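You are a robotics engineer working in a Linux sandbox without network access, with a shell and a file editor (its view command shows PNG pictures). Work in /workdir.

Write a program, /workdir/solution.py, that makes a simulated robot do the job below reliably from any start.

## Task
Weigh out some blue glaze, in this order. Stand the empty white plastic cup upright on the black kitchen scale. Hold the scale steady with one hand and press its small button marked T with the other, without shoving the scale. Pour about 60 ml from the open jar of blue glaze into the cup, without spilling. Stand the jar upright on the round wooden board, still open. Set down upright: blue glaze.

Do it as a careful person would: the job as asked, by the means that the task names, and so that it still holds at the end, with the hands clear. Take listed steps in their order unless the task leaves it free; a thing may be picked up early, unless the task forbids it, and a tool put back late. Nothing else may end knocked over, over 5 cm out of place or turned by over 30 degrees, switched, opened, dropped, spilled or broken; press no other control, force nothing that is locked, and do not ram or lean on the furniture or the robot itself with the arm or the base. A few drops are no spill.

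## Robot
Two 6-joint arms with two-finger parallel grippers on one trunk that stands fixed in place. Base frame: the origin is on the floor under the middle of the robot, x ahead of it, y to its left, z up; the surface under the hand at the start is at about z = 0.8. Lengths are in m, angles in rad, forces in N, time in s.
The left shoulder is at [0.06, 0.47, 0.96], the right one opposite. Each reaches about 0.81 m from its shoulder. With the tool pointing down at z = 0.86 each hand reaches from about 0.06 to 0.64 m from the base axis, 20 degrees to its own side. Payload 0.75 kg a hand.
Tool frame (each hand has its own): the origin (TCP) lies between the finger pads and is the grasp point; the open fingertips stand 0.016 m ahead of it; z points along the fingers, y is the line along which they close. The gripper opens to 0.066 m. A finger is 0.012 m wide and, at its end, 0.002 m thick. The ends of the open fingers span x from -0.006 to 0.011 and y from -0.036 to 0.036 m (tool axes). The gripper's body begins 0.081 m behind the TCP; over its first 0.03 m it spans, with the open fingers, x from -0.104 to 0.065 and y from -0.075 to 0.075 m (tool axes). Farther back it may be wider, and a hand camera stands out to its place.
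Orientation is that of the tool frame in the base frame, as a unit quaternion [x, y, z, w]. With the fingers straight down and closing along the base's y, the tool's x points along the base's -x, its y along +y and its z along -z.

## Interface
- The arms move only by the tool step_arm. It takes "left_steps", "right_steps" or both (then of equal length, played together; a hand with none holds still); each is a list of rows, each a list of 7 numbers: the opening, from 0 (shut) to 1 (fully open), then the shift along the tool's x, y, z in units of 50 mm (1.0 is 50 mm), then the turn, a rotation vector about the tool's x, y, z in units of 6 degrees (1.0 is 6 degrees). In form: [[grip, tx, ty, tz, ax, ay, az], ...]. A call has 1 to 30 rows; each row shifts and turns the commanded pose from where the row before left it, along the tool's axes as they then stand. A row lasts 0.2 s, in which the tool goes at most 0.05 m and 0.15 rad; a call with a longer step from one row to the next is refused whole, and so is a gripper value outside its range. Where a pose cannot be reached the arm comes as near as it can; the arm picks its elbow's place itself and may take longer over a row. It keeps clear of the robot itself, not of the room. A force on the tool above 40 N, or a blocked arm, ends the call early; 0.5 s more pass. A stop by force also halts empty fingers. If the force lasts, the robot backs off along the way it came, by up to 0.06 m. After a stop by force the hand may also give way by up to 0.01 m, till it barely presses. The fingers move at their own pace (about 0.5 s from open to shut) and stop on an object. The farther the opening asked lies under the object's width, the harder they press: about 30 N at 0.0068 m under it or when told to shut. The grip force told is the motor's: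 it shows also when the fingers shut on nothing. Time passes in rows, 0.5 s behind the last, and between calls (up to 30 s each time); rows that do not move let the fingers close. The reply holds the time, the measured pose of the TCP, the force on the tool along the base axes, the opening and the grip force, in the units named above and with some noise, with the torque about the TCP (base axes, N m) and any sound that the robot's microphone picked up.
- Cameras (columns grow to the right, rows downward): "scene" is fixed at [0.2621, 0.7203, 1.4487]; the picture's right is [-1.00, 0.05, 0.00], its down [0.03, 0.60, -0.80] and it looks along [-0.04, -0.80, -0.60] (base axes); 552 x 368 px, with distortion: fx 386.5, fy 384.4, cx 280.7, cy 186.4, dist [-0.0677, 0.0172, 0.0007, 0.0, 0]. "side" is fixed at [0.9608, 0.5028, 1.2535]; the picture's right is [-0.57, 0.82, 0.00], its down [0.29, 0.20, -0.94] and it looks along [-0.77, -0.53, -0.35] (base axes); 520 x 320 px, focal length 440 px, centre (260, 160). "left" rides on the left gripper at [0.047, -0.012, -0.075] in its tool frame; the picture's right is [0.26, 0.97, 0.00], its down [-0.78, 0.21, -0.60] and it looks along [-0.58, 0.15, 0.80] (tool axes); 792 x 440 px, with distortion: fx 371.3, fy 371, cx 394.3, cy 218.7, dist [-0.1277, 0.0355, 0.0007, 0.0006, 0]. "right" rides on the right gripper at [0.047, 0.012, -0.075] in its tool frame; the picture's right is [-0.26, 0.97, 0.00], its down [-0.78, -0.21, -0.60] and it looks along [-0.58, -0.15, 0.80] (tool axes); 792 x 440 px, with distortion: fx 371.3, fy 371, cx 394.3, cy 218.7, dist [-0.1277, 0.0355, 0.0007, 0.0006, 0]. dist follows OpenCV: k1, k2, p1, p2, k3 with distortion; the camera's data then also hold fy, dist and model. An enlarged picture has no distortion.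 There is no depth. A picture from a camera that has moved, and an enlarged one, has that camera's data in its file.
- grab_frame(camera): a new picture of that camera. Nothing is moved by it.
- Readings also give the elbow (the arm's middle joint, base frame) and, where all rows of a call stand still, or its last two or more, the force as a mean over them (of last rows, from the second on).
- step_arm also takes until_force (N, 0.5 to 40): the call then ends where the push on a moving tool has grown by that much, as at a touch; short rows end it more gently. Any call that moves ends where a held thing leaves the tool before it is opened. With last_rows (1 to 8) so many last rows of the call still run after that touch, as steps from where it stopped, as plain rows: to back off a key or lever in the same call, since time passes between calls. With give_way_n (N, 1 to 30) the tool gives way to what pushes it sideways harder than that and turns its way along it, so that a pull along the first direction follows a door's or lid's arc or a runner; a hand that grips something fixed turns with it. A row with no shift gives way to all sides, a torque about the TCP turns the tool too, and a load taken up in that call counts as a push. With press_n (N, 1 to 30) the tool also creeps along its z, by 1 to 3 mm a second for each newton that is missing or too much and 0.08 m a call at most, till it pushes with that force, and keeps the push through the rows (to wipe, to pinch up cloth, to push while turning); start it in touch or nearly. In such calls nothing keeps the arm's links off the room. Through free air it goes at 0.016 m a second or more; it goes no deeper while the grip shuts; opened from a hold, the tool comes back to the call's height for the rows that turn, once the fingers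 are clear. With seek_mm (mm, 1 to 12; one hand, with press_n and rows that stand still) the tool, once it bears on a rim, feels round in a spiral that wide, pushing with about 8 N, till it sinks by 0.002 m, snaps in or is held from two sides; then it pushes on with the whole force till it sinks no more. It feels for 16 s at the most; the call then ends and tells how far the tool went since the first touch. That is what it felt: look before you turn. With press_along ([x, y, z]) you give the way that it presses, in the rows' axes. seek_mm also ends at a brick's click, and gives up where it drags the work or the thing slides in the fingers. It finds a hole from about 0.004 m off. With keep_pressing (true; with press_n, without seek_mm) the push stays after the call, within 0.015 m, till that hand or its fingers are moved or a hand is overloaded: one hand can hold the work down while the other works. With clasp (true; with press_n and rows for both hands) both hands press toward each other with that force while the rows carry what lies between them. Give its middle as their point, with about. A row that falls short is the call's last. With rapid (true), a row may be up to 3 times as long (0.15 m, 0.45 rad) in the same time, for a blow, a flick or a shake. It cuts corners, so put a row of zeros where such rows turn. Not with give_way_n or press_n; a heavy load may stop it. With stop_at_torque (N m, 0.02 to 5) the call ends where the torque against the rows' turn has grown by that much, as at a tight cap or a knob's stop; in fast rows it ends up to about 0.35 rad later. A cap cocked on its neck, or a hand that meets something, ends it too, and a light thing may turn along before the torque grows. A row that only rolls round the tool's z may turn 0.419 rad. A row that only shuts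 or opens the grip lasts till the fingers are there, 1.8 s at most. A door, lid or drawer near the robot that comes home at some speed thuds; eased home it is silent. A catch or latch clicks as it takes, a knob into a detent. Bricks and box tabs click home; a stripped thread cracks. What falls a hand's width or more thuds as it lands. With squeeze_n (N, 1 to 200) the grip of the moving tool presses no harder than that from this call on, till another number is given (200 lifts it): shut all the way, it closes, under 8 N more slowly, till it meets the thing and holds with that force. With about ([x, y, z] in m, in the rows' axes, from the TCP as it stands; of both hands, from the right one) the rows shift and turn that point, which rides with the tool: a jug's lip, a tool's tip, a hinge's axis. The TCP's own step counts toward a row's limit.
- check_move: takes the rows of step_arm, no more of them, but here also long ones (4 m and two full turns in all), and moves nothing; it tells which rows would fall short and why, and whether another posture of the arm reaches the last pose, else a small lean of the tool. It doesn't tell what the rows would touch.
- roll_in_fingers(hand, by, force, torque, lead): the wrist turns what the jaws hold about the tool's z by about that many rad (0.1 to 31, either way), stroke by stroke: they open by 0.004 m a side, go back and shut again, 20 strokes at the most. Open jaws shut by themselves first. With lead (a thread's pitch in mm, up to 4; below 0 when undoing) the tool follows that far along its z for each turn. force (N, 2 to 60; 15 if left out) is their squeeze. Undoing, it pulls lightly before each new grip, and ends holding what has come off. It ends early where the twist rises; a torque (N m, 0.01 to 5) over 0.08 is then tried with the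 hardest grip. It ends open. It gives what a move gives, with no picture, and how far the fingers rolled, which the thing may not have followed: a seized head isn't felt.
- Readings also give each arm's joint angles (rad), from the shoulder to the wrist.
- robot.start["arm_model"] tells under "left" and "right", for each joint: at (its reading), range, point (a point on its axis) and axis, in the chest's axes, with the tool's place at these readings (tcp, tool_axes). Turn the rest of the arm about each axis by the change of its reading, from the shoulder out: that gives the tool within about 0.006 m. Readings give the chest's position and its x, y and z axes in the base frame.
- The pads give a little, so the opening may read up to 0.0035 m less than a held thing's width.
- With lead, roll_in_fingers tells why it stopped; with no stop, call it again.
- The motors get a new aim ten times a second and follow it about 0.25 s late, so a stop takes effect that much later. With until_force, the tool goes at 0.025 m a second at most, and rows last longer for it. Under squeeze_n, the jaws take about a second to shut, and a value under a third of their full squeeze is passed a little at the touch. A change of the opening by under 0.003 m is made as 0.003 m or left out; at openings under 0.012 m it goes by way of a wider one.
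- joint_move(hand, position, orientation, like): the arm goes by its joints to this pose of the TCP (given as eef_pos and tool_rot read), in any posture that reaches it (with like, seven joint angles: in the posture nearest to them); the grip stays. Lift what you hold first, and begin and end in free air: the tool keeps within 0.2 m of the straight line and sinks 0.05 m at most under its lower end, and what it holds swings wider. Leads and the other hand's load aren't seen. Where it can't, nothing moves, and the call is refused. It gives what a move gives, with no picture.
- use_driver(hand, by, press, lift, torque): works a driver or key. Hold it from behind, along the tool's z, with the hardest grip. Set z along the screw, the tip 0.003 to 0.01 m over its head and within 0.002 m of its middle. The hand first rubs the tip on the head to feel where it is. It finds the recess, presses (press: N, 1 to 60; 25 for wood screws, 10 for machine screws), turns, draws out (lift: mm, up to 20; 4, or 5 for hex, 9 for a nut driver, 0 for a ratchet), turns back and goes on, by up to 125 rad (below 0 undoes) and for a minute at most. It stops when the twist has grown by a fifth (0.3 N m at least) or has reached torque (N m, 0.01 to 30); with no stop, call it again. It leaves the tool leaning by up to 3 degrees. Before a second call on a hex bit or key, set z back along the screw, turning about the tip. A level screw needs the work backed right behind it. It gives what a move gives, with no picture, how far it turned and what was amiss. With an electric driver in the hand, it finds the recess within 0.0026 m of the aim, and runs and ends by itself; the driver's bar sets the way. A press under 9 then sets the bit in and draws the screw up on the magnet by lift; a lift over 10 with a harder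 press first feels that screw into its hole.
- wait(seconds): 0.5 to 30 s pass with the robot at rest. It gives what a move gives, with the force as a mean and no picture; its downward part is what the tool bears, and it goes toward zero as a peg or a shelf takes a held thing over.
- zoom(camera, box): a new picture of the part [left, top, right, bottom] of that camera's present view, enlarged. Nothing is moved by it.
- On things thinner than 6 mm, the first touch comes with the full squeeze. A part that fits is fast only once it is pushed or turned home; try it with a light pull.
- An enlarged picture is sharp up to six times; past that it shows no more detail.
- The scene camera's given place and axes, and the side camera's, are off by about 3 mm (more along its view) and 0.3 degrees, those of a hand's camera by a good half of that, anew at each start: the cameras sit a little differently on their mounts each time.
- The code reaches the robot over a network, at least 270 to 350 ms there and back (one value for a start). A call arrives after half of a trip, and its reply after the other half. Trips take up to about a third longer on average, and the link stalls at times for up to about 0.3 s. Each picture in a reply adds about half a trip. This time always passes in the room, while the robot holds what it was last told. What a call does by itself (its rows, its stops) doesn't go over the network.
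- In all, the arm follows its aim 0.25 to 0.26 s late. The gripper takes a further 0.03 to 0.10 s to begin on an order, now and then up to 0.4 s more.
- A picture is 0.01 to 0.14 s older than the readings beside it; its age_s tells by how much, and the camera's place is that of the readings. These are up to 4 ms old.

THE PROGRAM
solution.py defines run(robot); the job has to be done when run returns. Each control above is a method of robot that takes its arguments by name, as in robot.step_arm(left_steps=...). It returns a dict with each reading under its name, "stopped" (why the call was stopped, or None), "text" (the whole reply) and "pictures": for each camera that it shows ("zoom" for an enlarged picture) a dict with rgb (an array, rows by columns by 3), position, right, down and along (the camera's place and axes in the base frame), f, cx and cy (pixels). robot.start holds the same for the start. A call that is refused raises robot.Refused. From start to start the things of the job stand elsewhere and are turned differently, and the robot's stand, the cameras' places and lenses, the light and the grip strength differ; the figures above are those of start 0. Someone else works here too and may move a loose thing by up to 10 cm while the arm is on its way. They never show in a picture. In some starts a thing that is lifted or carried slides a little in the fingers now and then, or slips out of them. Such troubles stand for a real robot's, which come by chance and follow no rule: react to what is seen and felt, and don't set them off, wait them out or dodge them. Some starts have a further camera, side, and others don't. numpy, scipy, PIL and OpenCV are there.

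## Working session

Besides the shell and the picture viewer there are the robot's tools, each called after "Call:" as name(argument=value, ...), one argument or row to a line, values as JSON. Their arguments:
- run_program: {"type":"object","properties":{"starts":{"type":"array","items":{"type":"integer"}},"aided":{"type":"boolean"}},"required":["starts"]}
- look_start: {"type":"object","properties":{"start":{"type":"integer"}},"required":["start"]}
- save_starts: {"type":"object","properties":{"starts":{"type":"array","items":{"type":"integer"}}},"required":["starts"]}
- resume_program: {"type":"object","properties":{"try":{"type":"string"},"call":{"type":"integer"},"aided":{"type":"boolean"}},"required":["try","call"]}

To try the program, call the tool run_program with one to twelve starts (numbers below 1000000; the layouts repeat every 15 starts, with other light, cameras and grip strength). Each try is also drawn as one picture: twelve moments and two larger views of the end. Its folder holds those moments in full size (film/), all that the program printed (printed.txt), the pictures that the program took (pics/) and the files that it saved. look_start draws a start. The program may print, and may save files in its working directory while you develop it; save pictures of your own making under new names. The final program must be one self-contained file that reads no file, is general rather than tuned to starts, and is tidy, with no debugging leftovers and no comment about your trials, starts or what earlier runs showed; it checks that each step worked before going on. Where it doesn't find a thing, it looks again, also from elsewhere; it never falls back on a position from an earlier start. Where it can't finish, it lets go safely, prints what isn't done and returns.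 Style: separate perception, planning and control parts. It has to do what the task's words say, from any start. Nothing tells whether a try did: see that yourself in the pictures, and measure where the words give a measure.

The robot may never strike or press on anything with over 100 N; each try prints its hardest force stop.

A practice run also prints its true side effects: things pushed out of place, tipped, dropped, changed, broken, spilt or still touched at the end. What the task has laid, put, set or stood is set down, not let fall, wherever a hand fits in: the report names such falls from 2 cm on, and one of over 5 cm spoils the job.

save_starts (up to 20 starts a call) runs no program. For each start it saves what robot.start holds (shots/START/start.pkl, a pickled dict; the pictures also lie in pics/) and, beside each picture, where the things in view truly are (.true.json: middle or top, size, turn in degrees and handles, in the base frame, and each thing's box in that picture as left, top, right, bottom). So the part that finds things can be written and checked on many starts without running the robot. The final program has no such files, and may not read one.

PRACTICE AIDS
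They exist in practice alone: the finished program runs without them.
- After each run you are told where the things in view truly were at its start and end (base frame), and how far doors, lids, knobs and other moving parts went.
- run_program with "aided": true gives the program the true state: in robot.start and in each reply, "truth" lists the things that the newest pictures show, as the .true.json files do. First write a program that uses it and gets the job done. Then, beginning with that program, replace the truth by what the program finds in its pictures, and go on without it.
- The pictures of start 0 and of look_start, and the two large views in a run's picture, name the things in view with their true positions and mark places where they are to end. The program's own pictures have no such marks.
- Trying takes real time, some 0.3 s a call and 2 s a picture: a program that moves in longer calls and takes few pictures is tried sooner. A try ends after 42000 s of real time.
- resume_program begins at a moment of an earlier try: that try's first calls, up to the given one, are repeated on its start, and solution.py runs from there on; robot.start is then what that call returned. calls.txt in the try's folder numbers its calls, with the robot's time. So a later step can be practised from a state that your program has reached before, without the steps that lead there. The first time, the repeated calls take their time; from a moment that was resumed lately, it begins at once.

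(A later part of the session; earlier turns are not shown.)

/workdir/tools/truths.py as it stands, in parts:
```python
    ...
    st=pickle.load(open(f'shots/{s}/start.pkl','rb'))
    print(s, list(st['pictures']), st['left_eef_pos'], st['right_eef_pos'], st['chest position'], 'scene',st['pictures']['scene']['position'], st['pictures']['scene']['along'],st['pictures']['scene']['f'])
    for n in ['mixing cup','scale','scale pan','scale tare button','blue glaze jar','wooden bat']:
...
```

```bash
cd /workdir; cat > tools/mont.py <<'E'
import sys,cv2,numpy as np
def mont(files,out,cols,scale=1.0,labels=None):
    ims=[cv2.imread(f) if isinstance(f,str) else f for f in files]
    ims=[cv2.resize(i,None,fx=scale,fy=scale,interpolation=cv2.INTER_AREA if scale<1 else cv2.INTER_CUBIC) for i in ims]
    h=max(i.shape[0] for i in ims); w=max(i.shape[1] for i in ims)
    rows=(len(ims)+cols-1)//cols
    M=np.zeros((rows*h,cols*w,3),np.uint8)
    for k,i in enumerate(ims):
        r,c=divmod(k,cols); M[r*h:r*h+i.shape[0],c*w:c*w+i.shape[1]]=i
        lab=labels[k] if labels else (files[k][-40:] if isinstance(files[k],str) else str(k))
        cv2.putText(M,lab,(c*w+3,r*h+14),0,0.45,(0,255,255),1)
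    cv2.imwrite(out,M)
if __name__=='__main__':
    mont(sys.argv[4:],sys.argv[1],int(sys.argv[2]),float(sys.argv[3]))
E
python3 tools/mont.py view/a.png 3 1 $(for i in 0 1 2 3 4 5 6 7 8; do echo shots/$i/pics/000_scene.png; done); python3 tools/mont.py view/b.png 3 1 $(for i in 9 10 11 12 13 14 15 16 17; do echo shots/$i/pics/000_scene.png; done)
```

```text
(no output)
```

View /workdir/view/a.png

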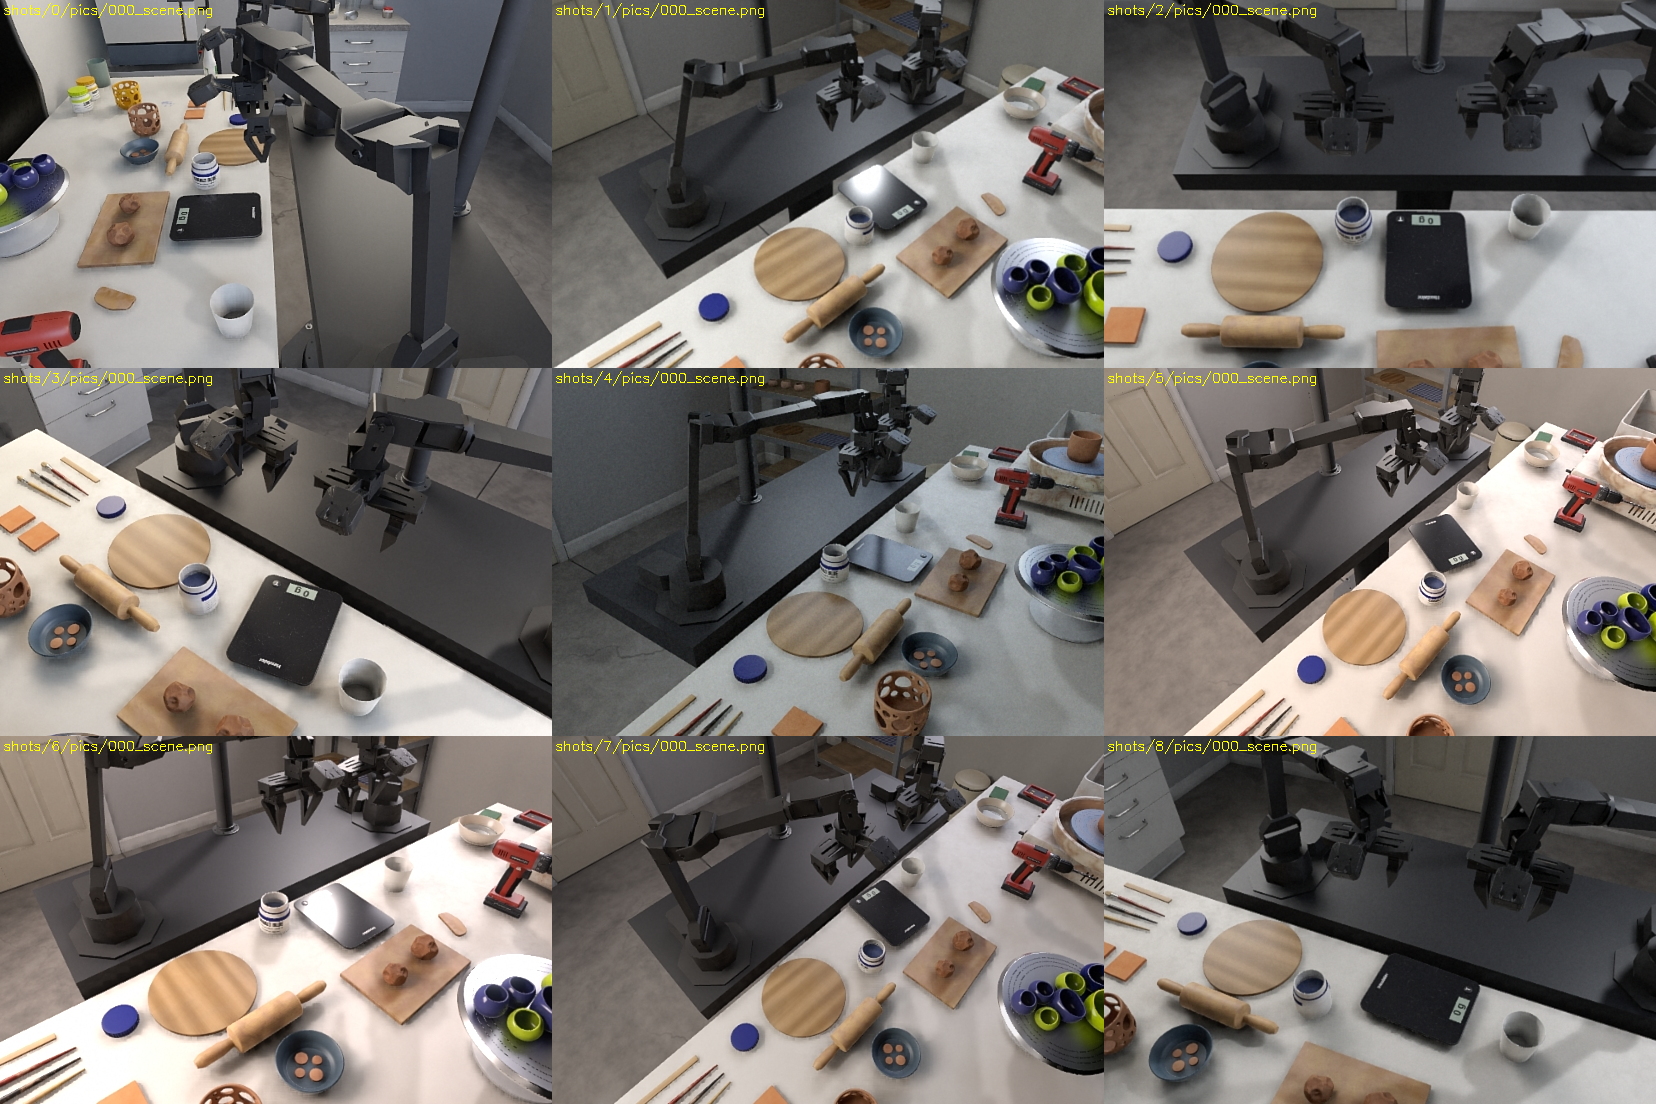

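View /workdir/view/b.png

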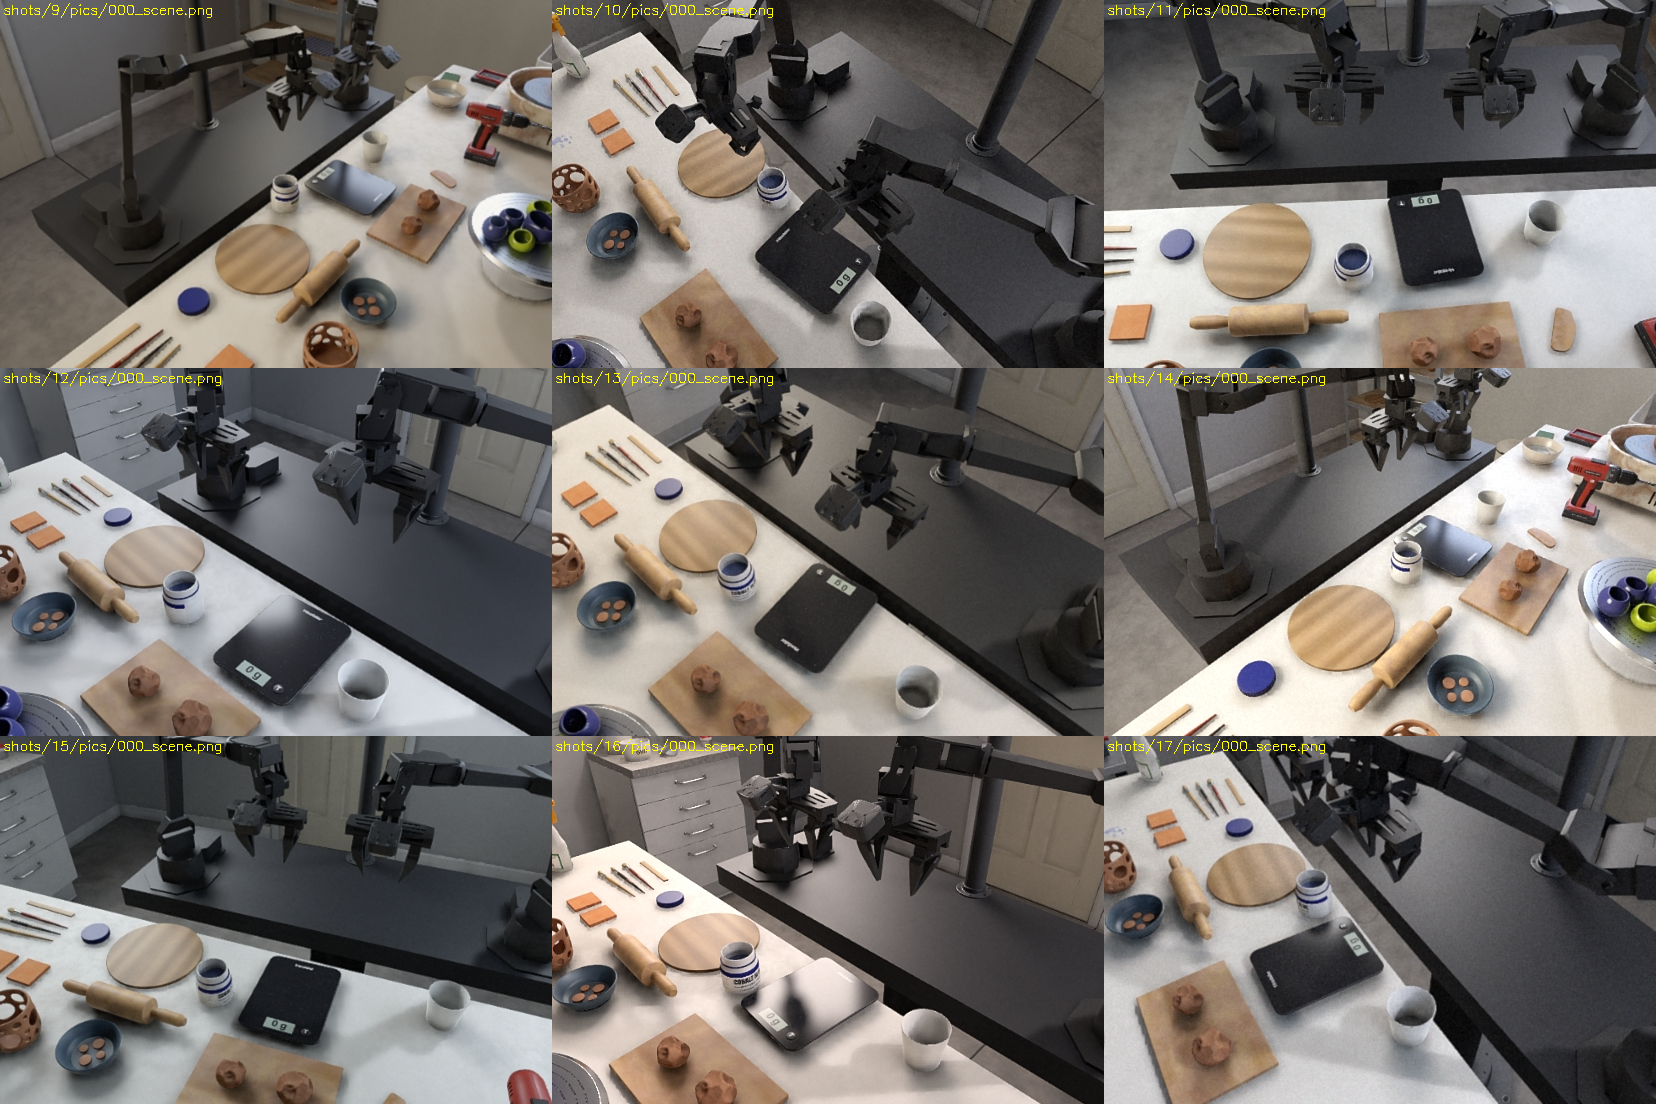

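```bash
cd /workdir; python3 tools/mont.py view/a.png 2 1 $(for i in 1 2 3 ; do echo shots/$i/pics/000_right.png shots/$i/pics/000_left.png; done); python3 tools/mont.py view/b.png 3 1 $(for i in 0 1 2 3 4 5 6 7 8; do echo shots/$i/pics/000_side.png; done)
```

```text
(no output)
```

View /workdir/view/a.png

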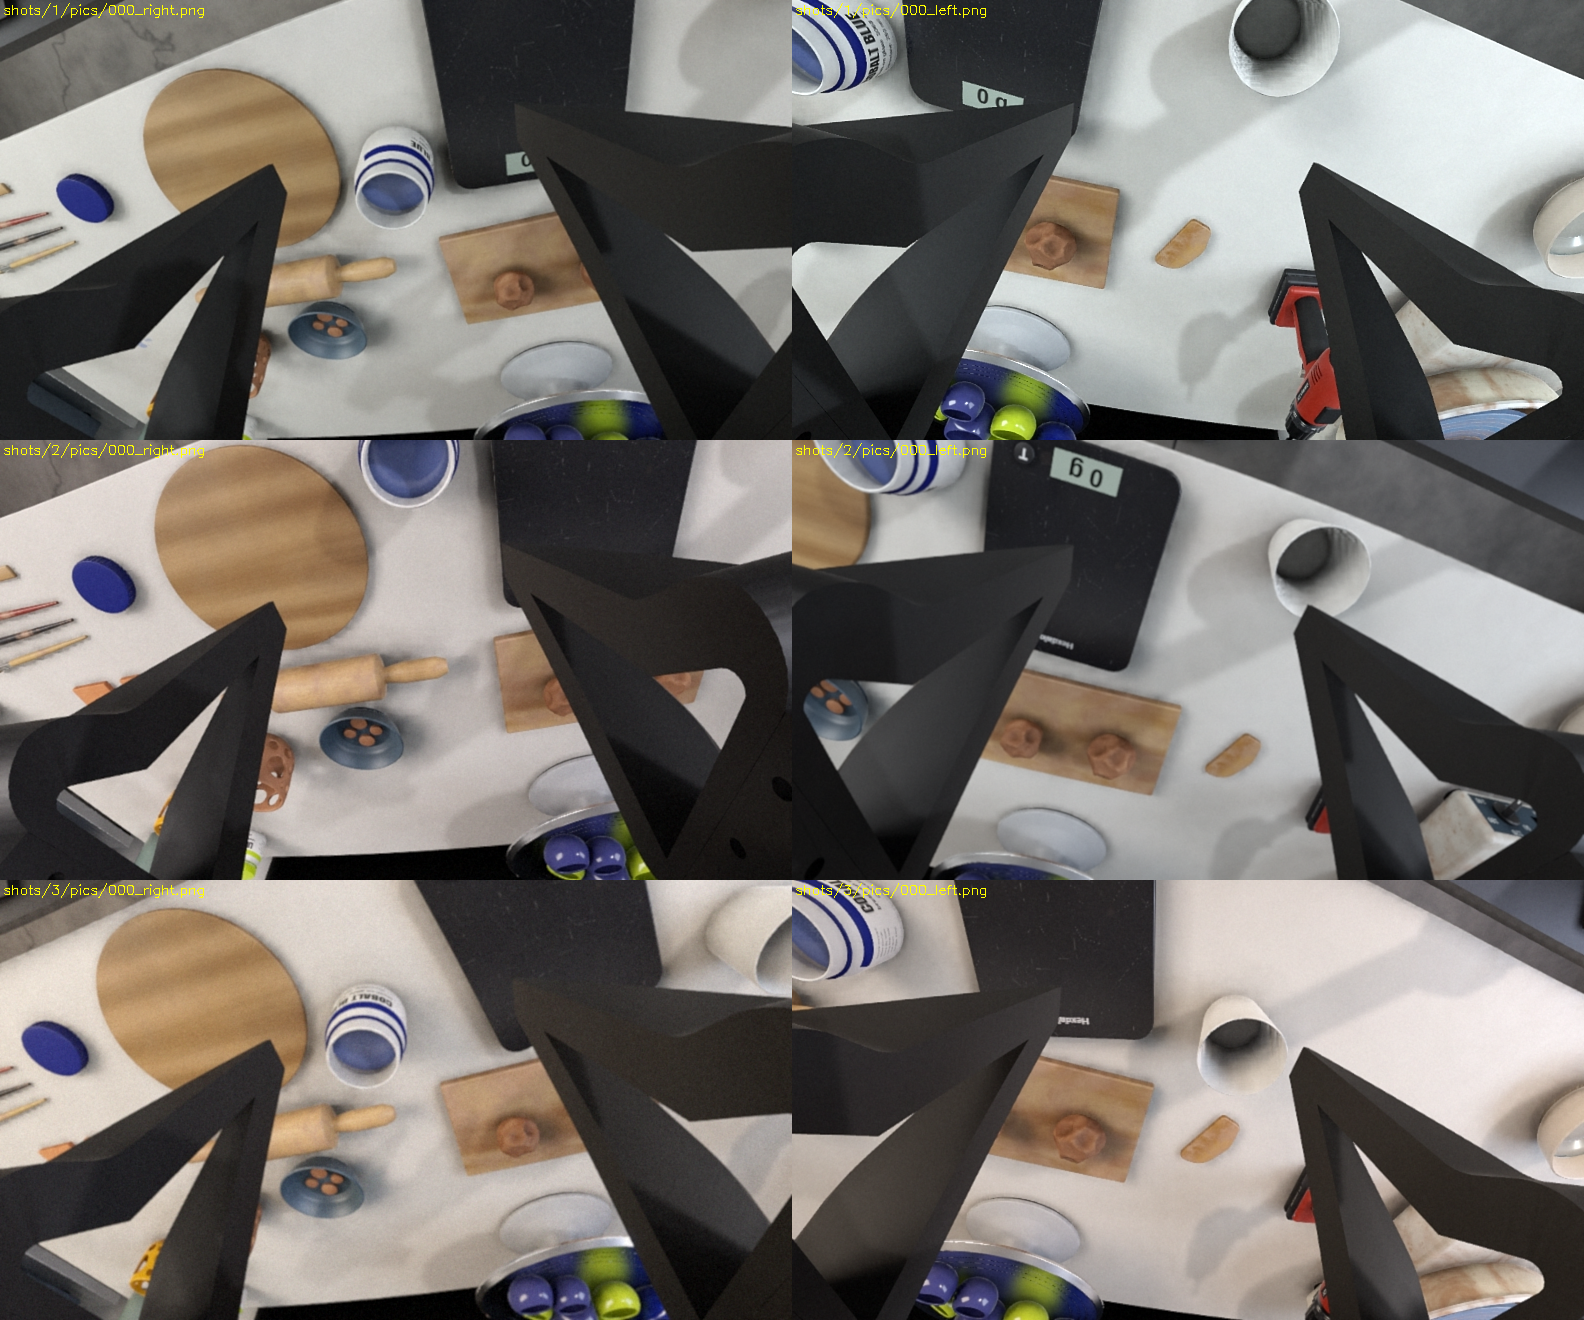

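View /workdir/view/b.png

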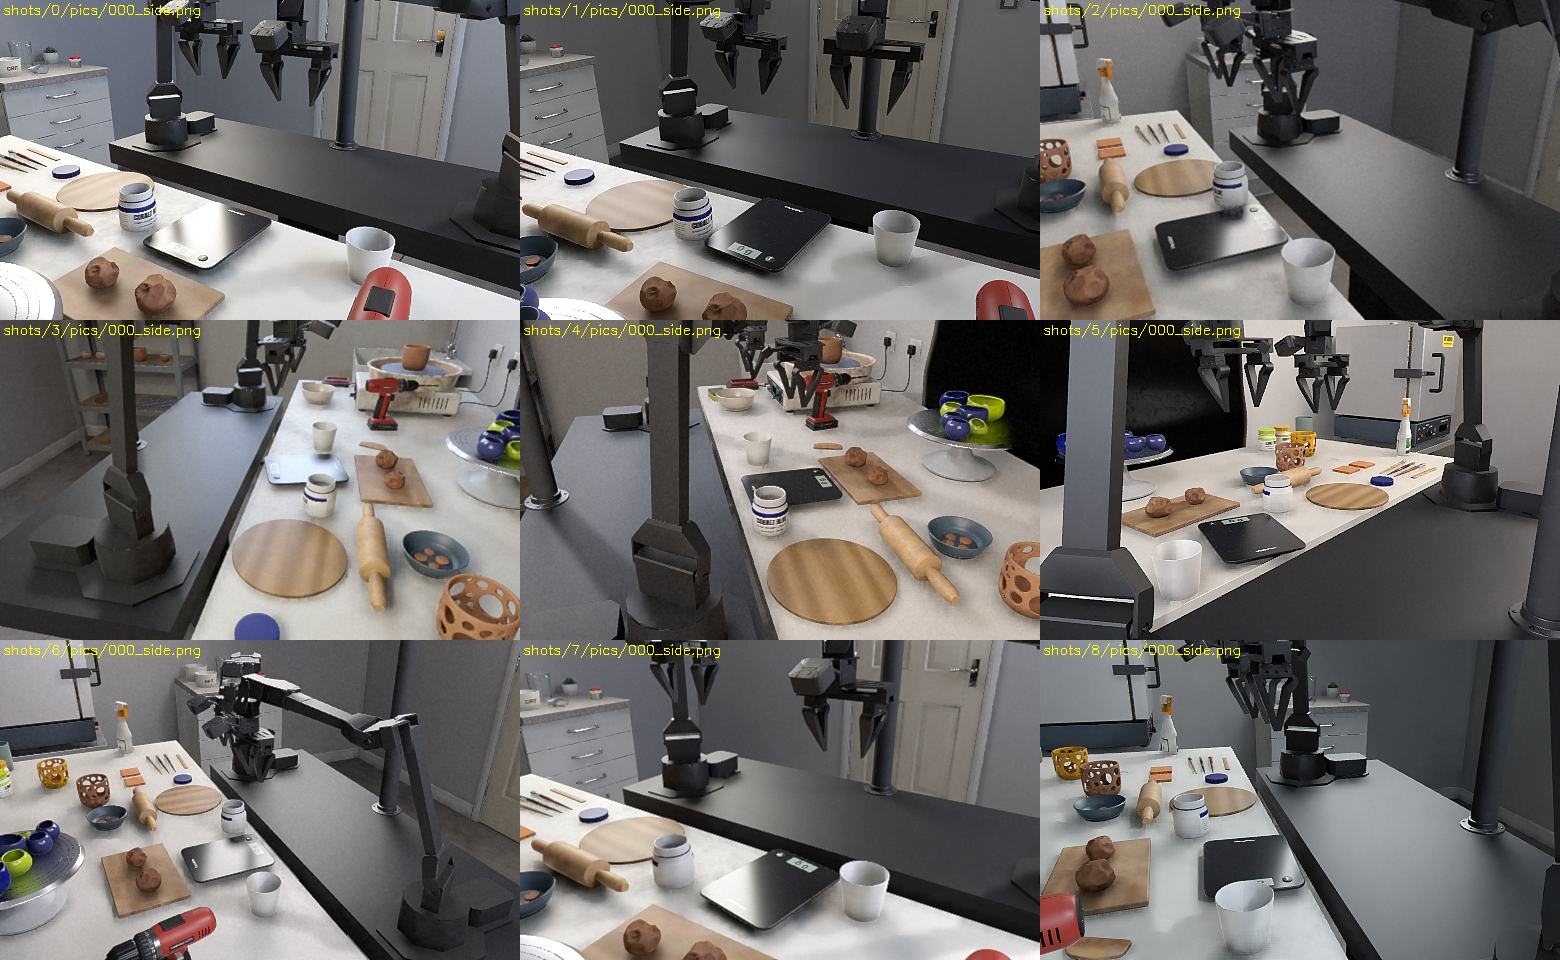

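```bash
cd /workdir; cat > solution.py <<'E'
import numpy as np, json
def run(robot):
    s=robot.start
    print([k for k in s])
    print(json.dumps(s.get('truth'),indent=0)[:6000].replace('\n',' '))
    r=robot.zoom(camera='side',box=[100,170,180,240]); print(r['text']); print({k:(v if k!='rgb' else v.shape) for k,v in r['pictures']['zoom'].items()}); print(list(r))
    r=robot.zoom(camera='side',box=[330,215,410,295])
    r=robot.zoom(camera='scene',box=[160,180,280,260])
    r=robot.zoom(camera='right',box=[300,140,430,260])
    r=robot.zoom(camera='left',box=[510,100,650,220])
    r=robot.zoom(camera='left',box=[220,160,350,240])
    r=robot.grab_frame(camera='scene'); print(r['text'])
    r=robot.step_arm(left_steps=[[0,0,0,0,0,0,0]]*5,right_steps=[[0,0,0,0,0,0,0]]*5); print(r['text'], list(r), list(r['pictures']))
    r=robot.wait(seconds=1); print(r['text'], list(r))
    r=robot.check_move(left_steps=[[0,0,0,4,0,0,0]]); print(r)
    print([m for m in dir(robot) if not m.startswith('_')])
E
```

```text
(no output)
```

Call:
run_program(
  starts=[0],
  aided=true,
)

```text
start 0: the program ran to its end; ended at 8 s after 10 calls; force stops 0; side effects: none; picture: runs/002_start0/film.png
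truly, at the start (base frame, m): mixing cup middle [0.329, 0.288, 0.838], turned 23.0 degrees; scale pan top [0.366, -0.018, 0.818], turned 91.0 degrees; scale middle [0.384, -0.018, 0.809], turned 91.0 degrees; scale tare button middle [0.469, 0.039, 0.819], slid to -0.0 (shut 0.0, open 0.002); blue glaze jar middle [0.428, -0.179, 0.841], turned -179.0 degrees; wooden bat middle [0.359, -0.376, 0.804], turned -176.0 degrees; large ball of soft clay middle [0.6, 0.06, 0.834]; wooden rib middle [0.58, 0.222, 0.803], turned -20.0 degrees; small ball of soft clay middle [0.61, -0.055, 0.831]; clay board middle [0.605, 0.0, 0.806], turned -88.0 degrees
truly, at the end (base frame, m): mixing cup middle [0.329, 0.288, 0.838], turned 23.0 degrees; scale pan top [0.366, -0.018, 0.818], turned 91.0 degrees; scale middle [0.384, -0.018, 0.809], turned 91.0 degrees; scale tare button middle [0.469, 0.039, 0.819], slid to -0.0 (shut 0.0, open 0.002); blue glaze jar middle [0.428, -0.179, 0.841], turned -179.0 degrees; wooden bat middle [0.359, -0.376, 0.804], turned -176.0 degrees; large ball of soft clay middle [0.6, 0.06, 0.834]; wooden rib middle [0.58, 0.222, 0.803], turned -20.0 degrees; small ball of soft clay middle [0.61, -0.055, 0.831]; clay board middle [0.605, 0.0, 0.806], turned -88.0 degrees
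truly, parts that move: scale tare button slides from 0 (shut) to 2 (open) mm: -0 at the start, -0 to -0 on the way, -0 at the end
3561, 1.236]
right_eef_pos: [0.2703, -0.1045, 1.1156]
right_tool_rot: [-0.002, 1.0, -0.004, -0.004]
right_wrist_force: [1.2, 3.4, 1.9]
right_mean force: [1.58, 2.81, 2.23]
right_ft_torque: [0.02, -0.03, 0.0]
right_finger_gap: 0.0
right_finger_force: 22.8
right_joint angles: [1.047, 0.26, 0.0, 1.038, 0.003, 1.854, 1.045]
right_elbow: [0.127, -0.3529, 1.2349]
chest position: [0.0, -0.0, 0.9601]
chest axes: [[1.0, 0.0, 0.0], [0.0, 1.0, 0.0], [0.0, 0.0, 1.0]] ['stopped', 'text', 'time_s', 'left_eef_pos', 'left_tool_rot', 'left_wrist_force', 'left_mean force', 'left_ft_torque', 'left_finger_gap', 'left_finger_force', 'left_joint angles', 'left_elbow', 'right_eef_pos', 'right_tool_rot', 'right_wrist_force', 'right_mean force', 'right_ft_torque', 'right_finger_gap', 'right_finger_force', 'right_joint angles', 'right_elbow', 'chest position', 'chest axes', 'truth', 'pictures']
{'stopped': None, 'text': 'every row is in reach', 'every row is in reach': '', 'truth': [{'name': 'mixing cup', 'centre': [0.329, 0.288, 0.838], 'size': [0.08, 0.078, 0.075], 'yaw': 23.0, 'tilt': 0, 'foot_top_z': [0.8, 0.875]}, {'name': 'scale pan', 'top': [0.366, -0.018, 0.818], 'size': [0.146, 0.14], 'yaw': 91.0}, {'name': 'scale', 'centre': [0.384, -0.018, 0.809], 'size': [0.17, 0.22, 0.018], 'yaw': 91.0, 'tilt': 0, 'foot_top_z': [0.8, 0.818]}, {'name': 'scale tare button', 'centre': [0.469, 0.039, 0.819], 'handles': [[0.469, 0.039, 0.821]], 'moves': 'slides', 'axis': [0.0, 0.0, -1.0], 'now': -0.0, 'shut_open': [0.0, 0.002]}, {'name': 'blue glaze jar', 'centre': [0.428, -0.179, 0.841], 'size': [0.076, 0.076, 0.083], 'yaw': -179.0, 'tilt': 0, 'foot_top_z': [0.8, 0.883]}, {'name':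 'wooden bat', 'centre': [0.359, -0.376, 0.804], 'size': [0.23, 0.23, 0.008], 'yaw': -176.0, 'tilt': 0, 'foot_top_z': [0.8, 0.808]}, {'name': 'large ball of soft clay', 'centre': [0.6, 0.06, 0.834], 'corners': [[0.63, 0.068, 0.835], [0.592, 0.089, 0.83], [0.571, 0.057, 0.825], [0.611, 0.031, 0.831]], 'top_z': 0.86}, {'name': 'wooden rib', 'centre': [0.58, 0.222, 0.803], 'size': [0.088, 0.044, 0.007], 'yaw': -20.0, 'tilt': 0, 'foot_top_z': [0.8, 0.807]}, {'name': 'small ball of soft clay', 'centre': [0.61, -0.055, 0.831], 'corners': [[0.628, -0.039, 0.84], [0.593, -0.034, 0.829], [0.593, -0.075, 0.83], [0.627, -0.075, 0.83]], 'top_z': 0.854}, {'name': 'clay board', 'centre': [0.605, 0.0, 0.806], 'size': [0.26, 0.17, 0.012], 'yaw': -88.0, 'tilt': 0, 'foot_top_z': [0.8, 0.812]}], 'pictures': {}}
['Refused', 'start']
```

```bash
cd /workdir; ls -R runs/002_start0; cat runs/002_start0/calls.txt; cut -c1-400 runs/002_start0/printed.txt | head -60; python3 tools/mont.py view/a.png 3 0.8 runs/002_start0/pics/*zoom*.png
```

```text
runs/002_start0:
calls.txt
film
film.png
pics
printed.txt
solution.py

runs/002_start0/film:
00_0s.png
01_0s.png
02_0s.png
03_3s.png
04_3s.png
05_3s.png
06_3s.png
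07_3s.png
08_3s.png
09_8s.png
10_8s.png
11_8s.png

runs/002_start0/pics:
000_left.json
000_left.png
000_right.json
000_right.png
000_scene.json
000_scene.png
000_side.json
000_side.png
001_zoom.json
001_zoom.png
002_zoom.json
002_zoom.png
003_zoom.json
003_zoom.png
004_zoom.json
004_zoom.png
005_zoom.json
005_zoom.png
006_zoom.json
006_zoom.png
007_scene.json
007_scene.png
1 0.2 s zoom
2 0.8 s zoom
3 1.3 s zoom
4 1.9 s zoom
5 2.4 s zoom
6 2.9 s zoom
7 3.4 s grab_frame
8 5.9 s step_arm
9 7.7 s wait
10 8.1 s check_move
['stopped', 'text', 'time_s', 'left_eef_pos', 'left_tool_rot', 'left_wrist_force', 'left_ft_torque', 'left_finger_gap', 'left_finger_force', 'left_joint angles', 'left_elbow', 'right_eef_pos', 'right_tool_rot', 'right_wrist_force', 'right_ft_torque', 'right_finger_gap', 'right_finger_force', 'right_joint angles', 'right_elbow', 'chest position', 'chest axes', 'truth', 'pictures', 'arm_model']
[ { "name": "mixing cup", "centre": [ 0.329, 0.288, 0.838 ], "size": [ 0.08, 0.078, 0.075 ], "yaw": 23.0, "tilt": 0, "foot_top_z": [ 0.8, 0.875 ] }, { "name": "scale pan", "top": [ 0.366, -0.018, 0.818 ], "size": [ 0.146, 0.14 ], "yaw": 91.0 }, { "name": "scale", "centre": [ 0.384, -0.018, 0.809 ], "size": [ 0.17, 0.22, 0.018 ], "yaw": 91.0, "tilt": 0, "foot_top_z": [ 0.8, 0.818 ] }, { "name": "sc
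4.57 times; it has an f, cx and cy of its own
{'position': array([0.9608, 0.5028, 1.2535]), 'right': array([-0.5674,  0.8235,  0.    ]), 'down': array([ 0.2869,  0.1977, -0.9373]), 'along': array([-0.7719, -0.5318, -0.3484]), 'f': 2009.6, 'cx': 808.6, 'cy': -45.7, 'age_s': 0.069, 'rgb': (320, 520, 3)}
['stopped', 'text', '4.57 times; it has an f, cx and cy of its own', 'truth', 'pictures']
taken
time_s: 5.9
left_eef_pos: [0.2725, 0.1005, 1.0808]
left_tool_rot: [0.0, 1.0, 0.005, -0.003]
left_wrist_force: [1.2, -3.1, 2.5]
left_mean force: [1.43, -2.25, 1.77]
left_ft_torque: [0.02, -0.09, 0.0]
left_finger_gap: 0.0
left_finger_force: 23.5
left_joint angles: [1.049, 0.25, 0.0, 1.171, 0.0, 1.733, 1.047]
left_elbow: [0.1262, 0.3561, 1.236]
right_eef_pos: [0.2704, -0.1044, 1.1156]
right_tool_rot: [-0.002, 1.0, -0.004, -0.004]
right_wrist_force: [1.4, 3.7, 2.7]
right_mean force: [1.34, 2.52, 1.99]
right_ft_torque: [0.0, -0.04, -0.06]
right_finger_gap: 0.0
right_finger_force: 23.8
right_joint angles: [1.047, 0.26, 0.0, 1.038, 0.003, 1.854, 1.045]
right_elbow: [0.127, -0.3529, 1.2349]
left joints allow a turn about the tool's z of: [4.014, -1.92]
right joints allow a turn about the tool's z of: [1.92, -4.014]
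chest position: [0.0, -0.0, 0.9601]
chest axes: [[1.0, 0.0, 0.0], [0.0, 1.0, 0.0], [0.0, 0.0, 1.0]] ['stopped', 'text', 'time_s', 'left_eef_pos', 'left_tool_rot', 'left_wrist_force', 'left_mean force', 'left_ft_torque', 'left_finger_gap', 'left_finger_force', 'left_joint angles', 'left_elbow', 'right_eef_pos', 'right_tool_rot', 'right_wrist_force', 'right_mean force', 'right_ft_torque', 'right_finger_gap', 'right_finger_force', 'rig
time_s: 7.7
left_eef_pos: [0.2725, 0.1006, 1.0807]
left_tool_rot: [0.0, 1.0, 0.006, -0.003]
left_wrist_force: [1.0, -2.4, 1.5]
left_mean force: [1.47, -2.5, 1.75]
left_ft_torque: [-0.01, -0.07, 0.01]
left_finger_gap: 0.0
left_finger_force: 23.7
left_joint angles: [1.049, 0.25, 0.0, 1.171, 0.0, 1.733, 1.047]
left_elbow: [0.1262, 0.3561, 1.236]
right_eef_pos: [0.2703, -0.1045, 1.1156]
right_tool_rot: [-0.002, 1.0, -0.004, -0.004]
right_wrist_force: [1.2, 3.4, 1.9]
right_mean force: [1.58, 2.81, 2.23]
right_ft_torque: [0.02, -0.03, 0.0]
right_finger_gap: 0.0
right_finger_force: 22.8
right_joint angles: [1.047, 0.26, 0.0, 1.038, 0.003, 1.854, 1.045]
right_elbow: [0.127, -0.3529, 1.2349]
chest position: [0.0, -0.0, 0.9601]
chest axes: [[1.0, 0.0, 0.0], [0.0, 1.0, 0.0], [0.0, 0.0, 1.0]] ['stopped', 'text', 'time_s', 'left_eef_pos', 'left_tool_rot', 'left_wrist_force', 'left_mean force', 'left_ft_torque', 'left_finger_gap', 'left_finger_force', 'left_joint angles', 'left_elbow', 'right_eef_pos', 'right_tool_rot', 'right_wrist_force', 'right_mean force', 'right_ft_torque', 'right_finger_gap', 'right_finger_force', 'rig
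{'stopped': None, 'text': 'every row is in reach', 'every row is in reach': '', 'truth': [{'name': 'mixing cup', 'centre': [0.329, 0.288, 0.838], 'size': [0.08, 0.078, 0.075], 'yaw': 23.0, 'tilt': 0, 'foot_top_z': [0.8, 0.875]}, {'name': 'scale pan', 'top': [0.366, -0.018, 0.818], 'size': [0.146, 0.14], 'yaw': 91.0}, {'name': 'scale', 'centre': [0.384, -0.018, 0.809], 'size': [0.17, 0.22, 0.018], 
['Refused', 'start']
```

View /workdir/view/a.png

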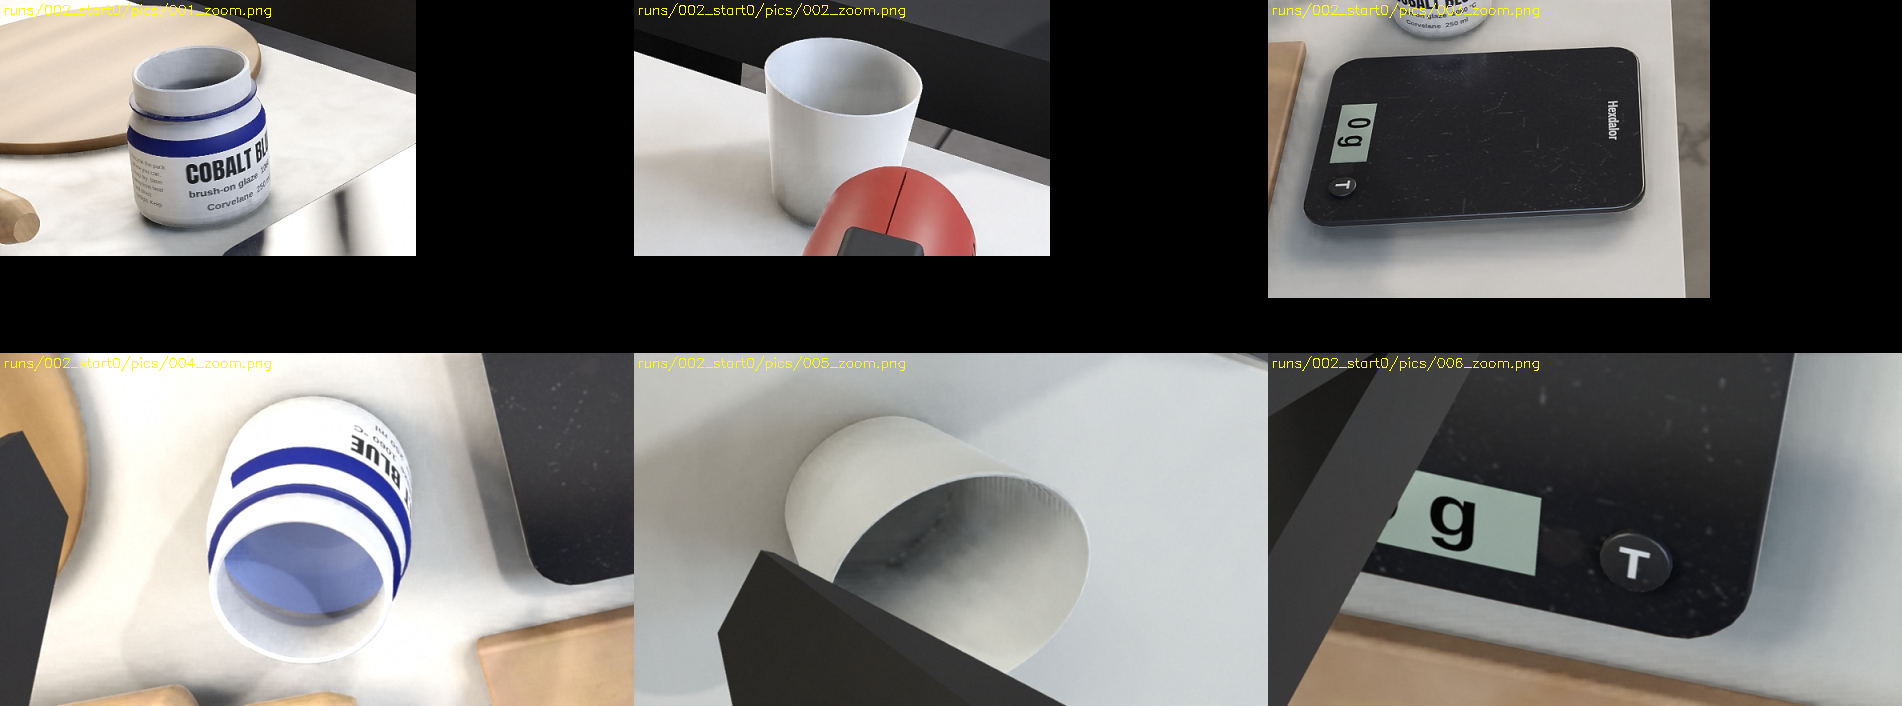

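```bash
cd /workdir; grep -n "chest axes" runs/002_start0/printed.txt | cut -c 400-900; cat > tools/geo.py <<'E'
import json,cv2,numpy as np
def load(path):
    c=json.load(open(path.replace('.png','.json')))
    c={k:(np.array(v) if isinstance(v,list) else v) for k,v in c.items()}
    c['rgb']=cv2.imread(path)[:,:,::-1].copy()
    return c
def proj(c,P):
    P=np.atleast_2d(P)-c['position']
    x=P@c['right']/(P@c['along']); y=P@c['down']/(P@c['along'])
    d=c.get('dist')
    if d is not None:
        r2=x*x+y*y; k=1+d[0]*r2+d[1]*r2*r2+d[4]*r2**3
        x,y=x*k+2*d[2]*x*y+d[3]*(r2+2*x*x), y*k+d[2]*(r2+2*y*y)+2*d[3]*x*y
    return np.c_[c['f']*x+c['cx'],c.get('fy',c['f'])*y+c['cy']]
def circ(c,r,z,n=90):
    a=np.linspace(0,2*np.pi,n)
    return np.c_[c[0]+r*np.cos(a),c[1]+r*np.sin(a),np.full(n,z)]
def draw(im,uv,col,s=1):
    cv2.polylines(im,[np.round(((uv+.5)*s-.5)*16).astype(np.int32)],False,col,1,cv2.LINE_AA,4)
E
cat > /tmp/a.py <<'E'
import sys; sys.path.insert(0,'tools')
from geo import *
from mont import mont
ims=[]
for n in ['001','002']:
    c=load(f'runs/002_start0/pics/{n}_zoom.png'); im=cv2.resize(c['rgb'][:,130:400,::-1],None,fx=3,fy=3,interpolation=cv2.INTER_CUBIC)
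    ims.append(im)
mont(ims,'view/a.png',2)
E
python3 /tmp/a.py
```

```text
'right_joint angles', 'right_elbow', "left joints allow a turn about the tool's z of", "right joints allow a turn about the tool's z of", 'chest position', 'chest axes', 'truth', 'pictures'] []
'right_joint angles', 'right_elbow', 'chest position', 'chest axes', 'truth', 'pictures']
```

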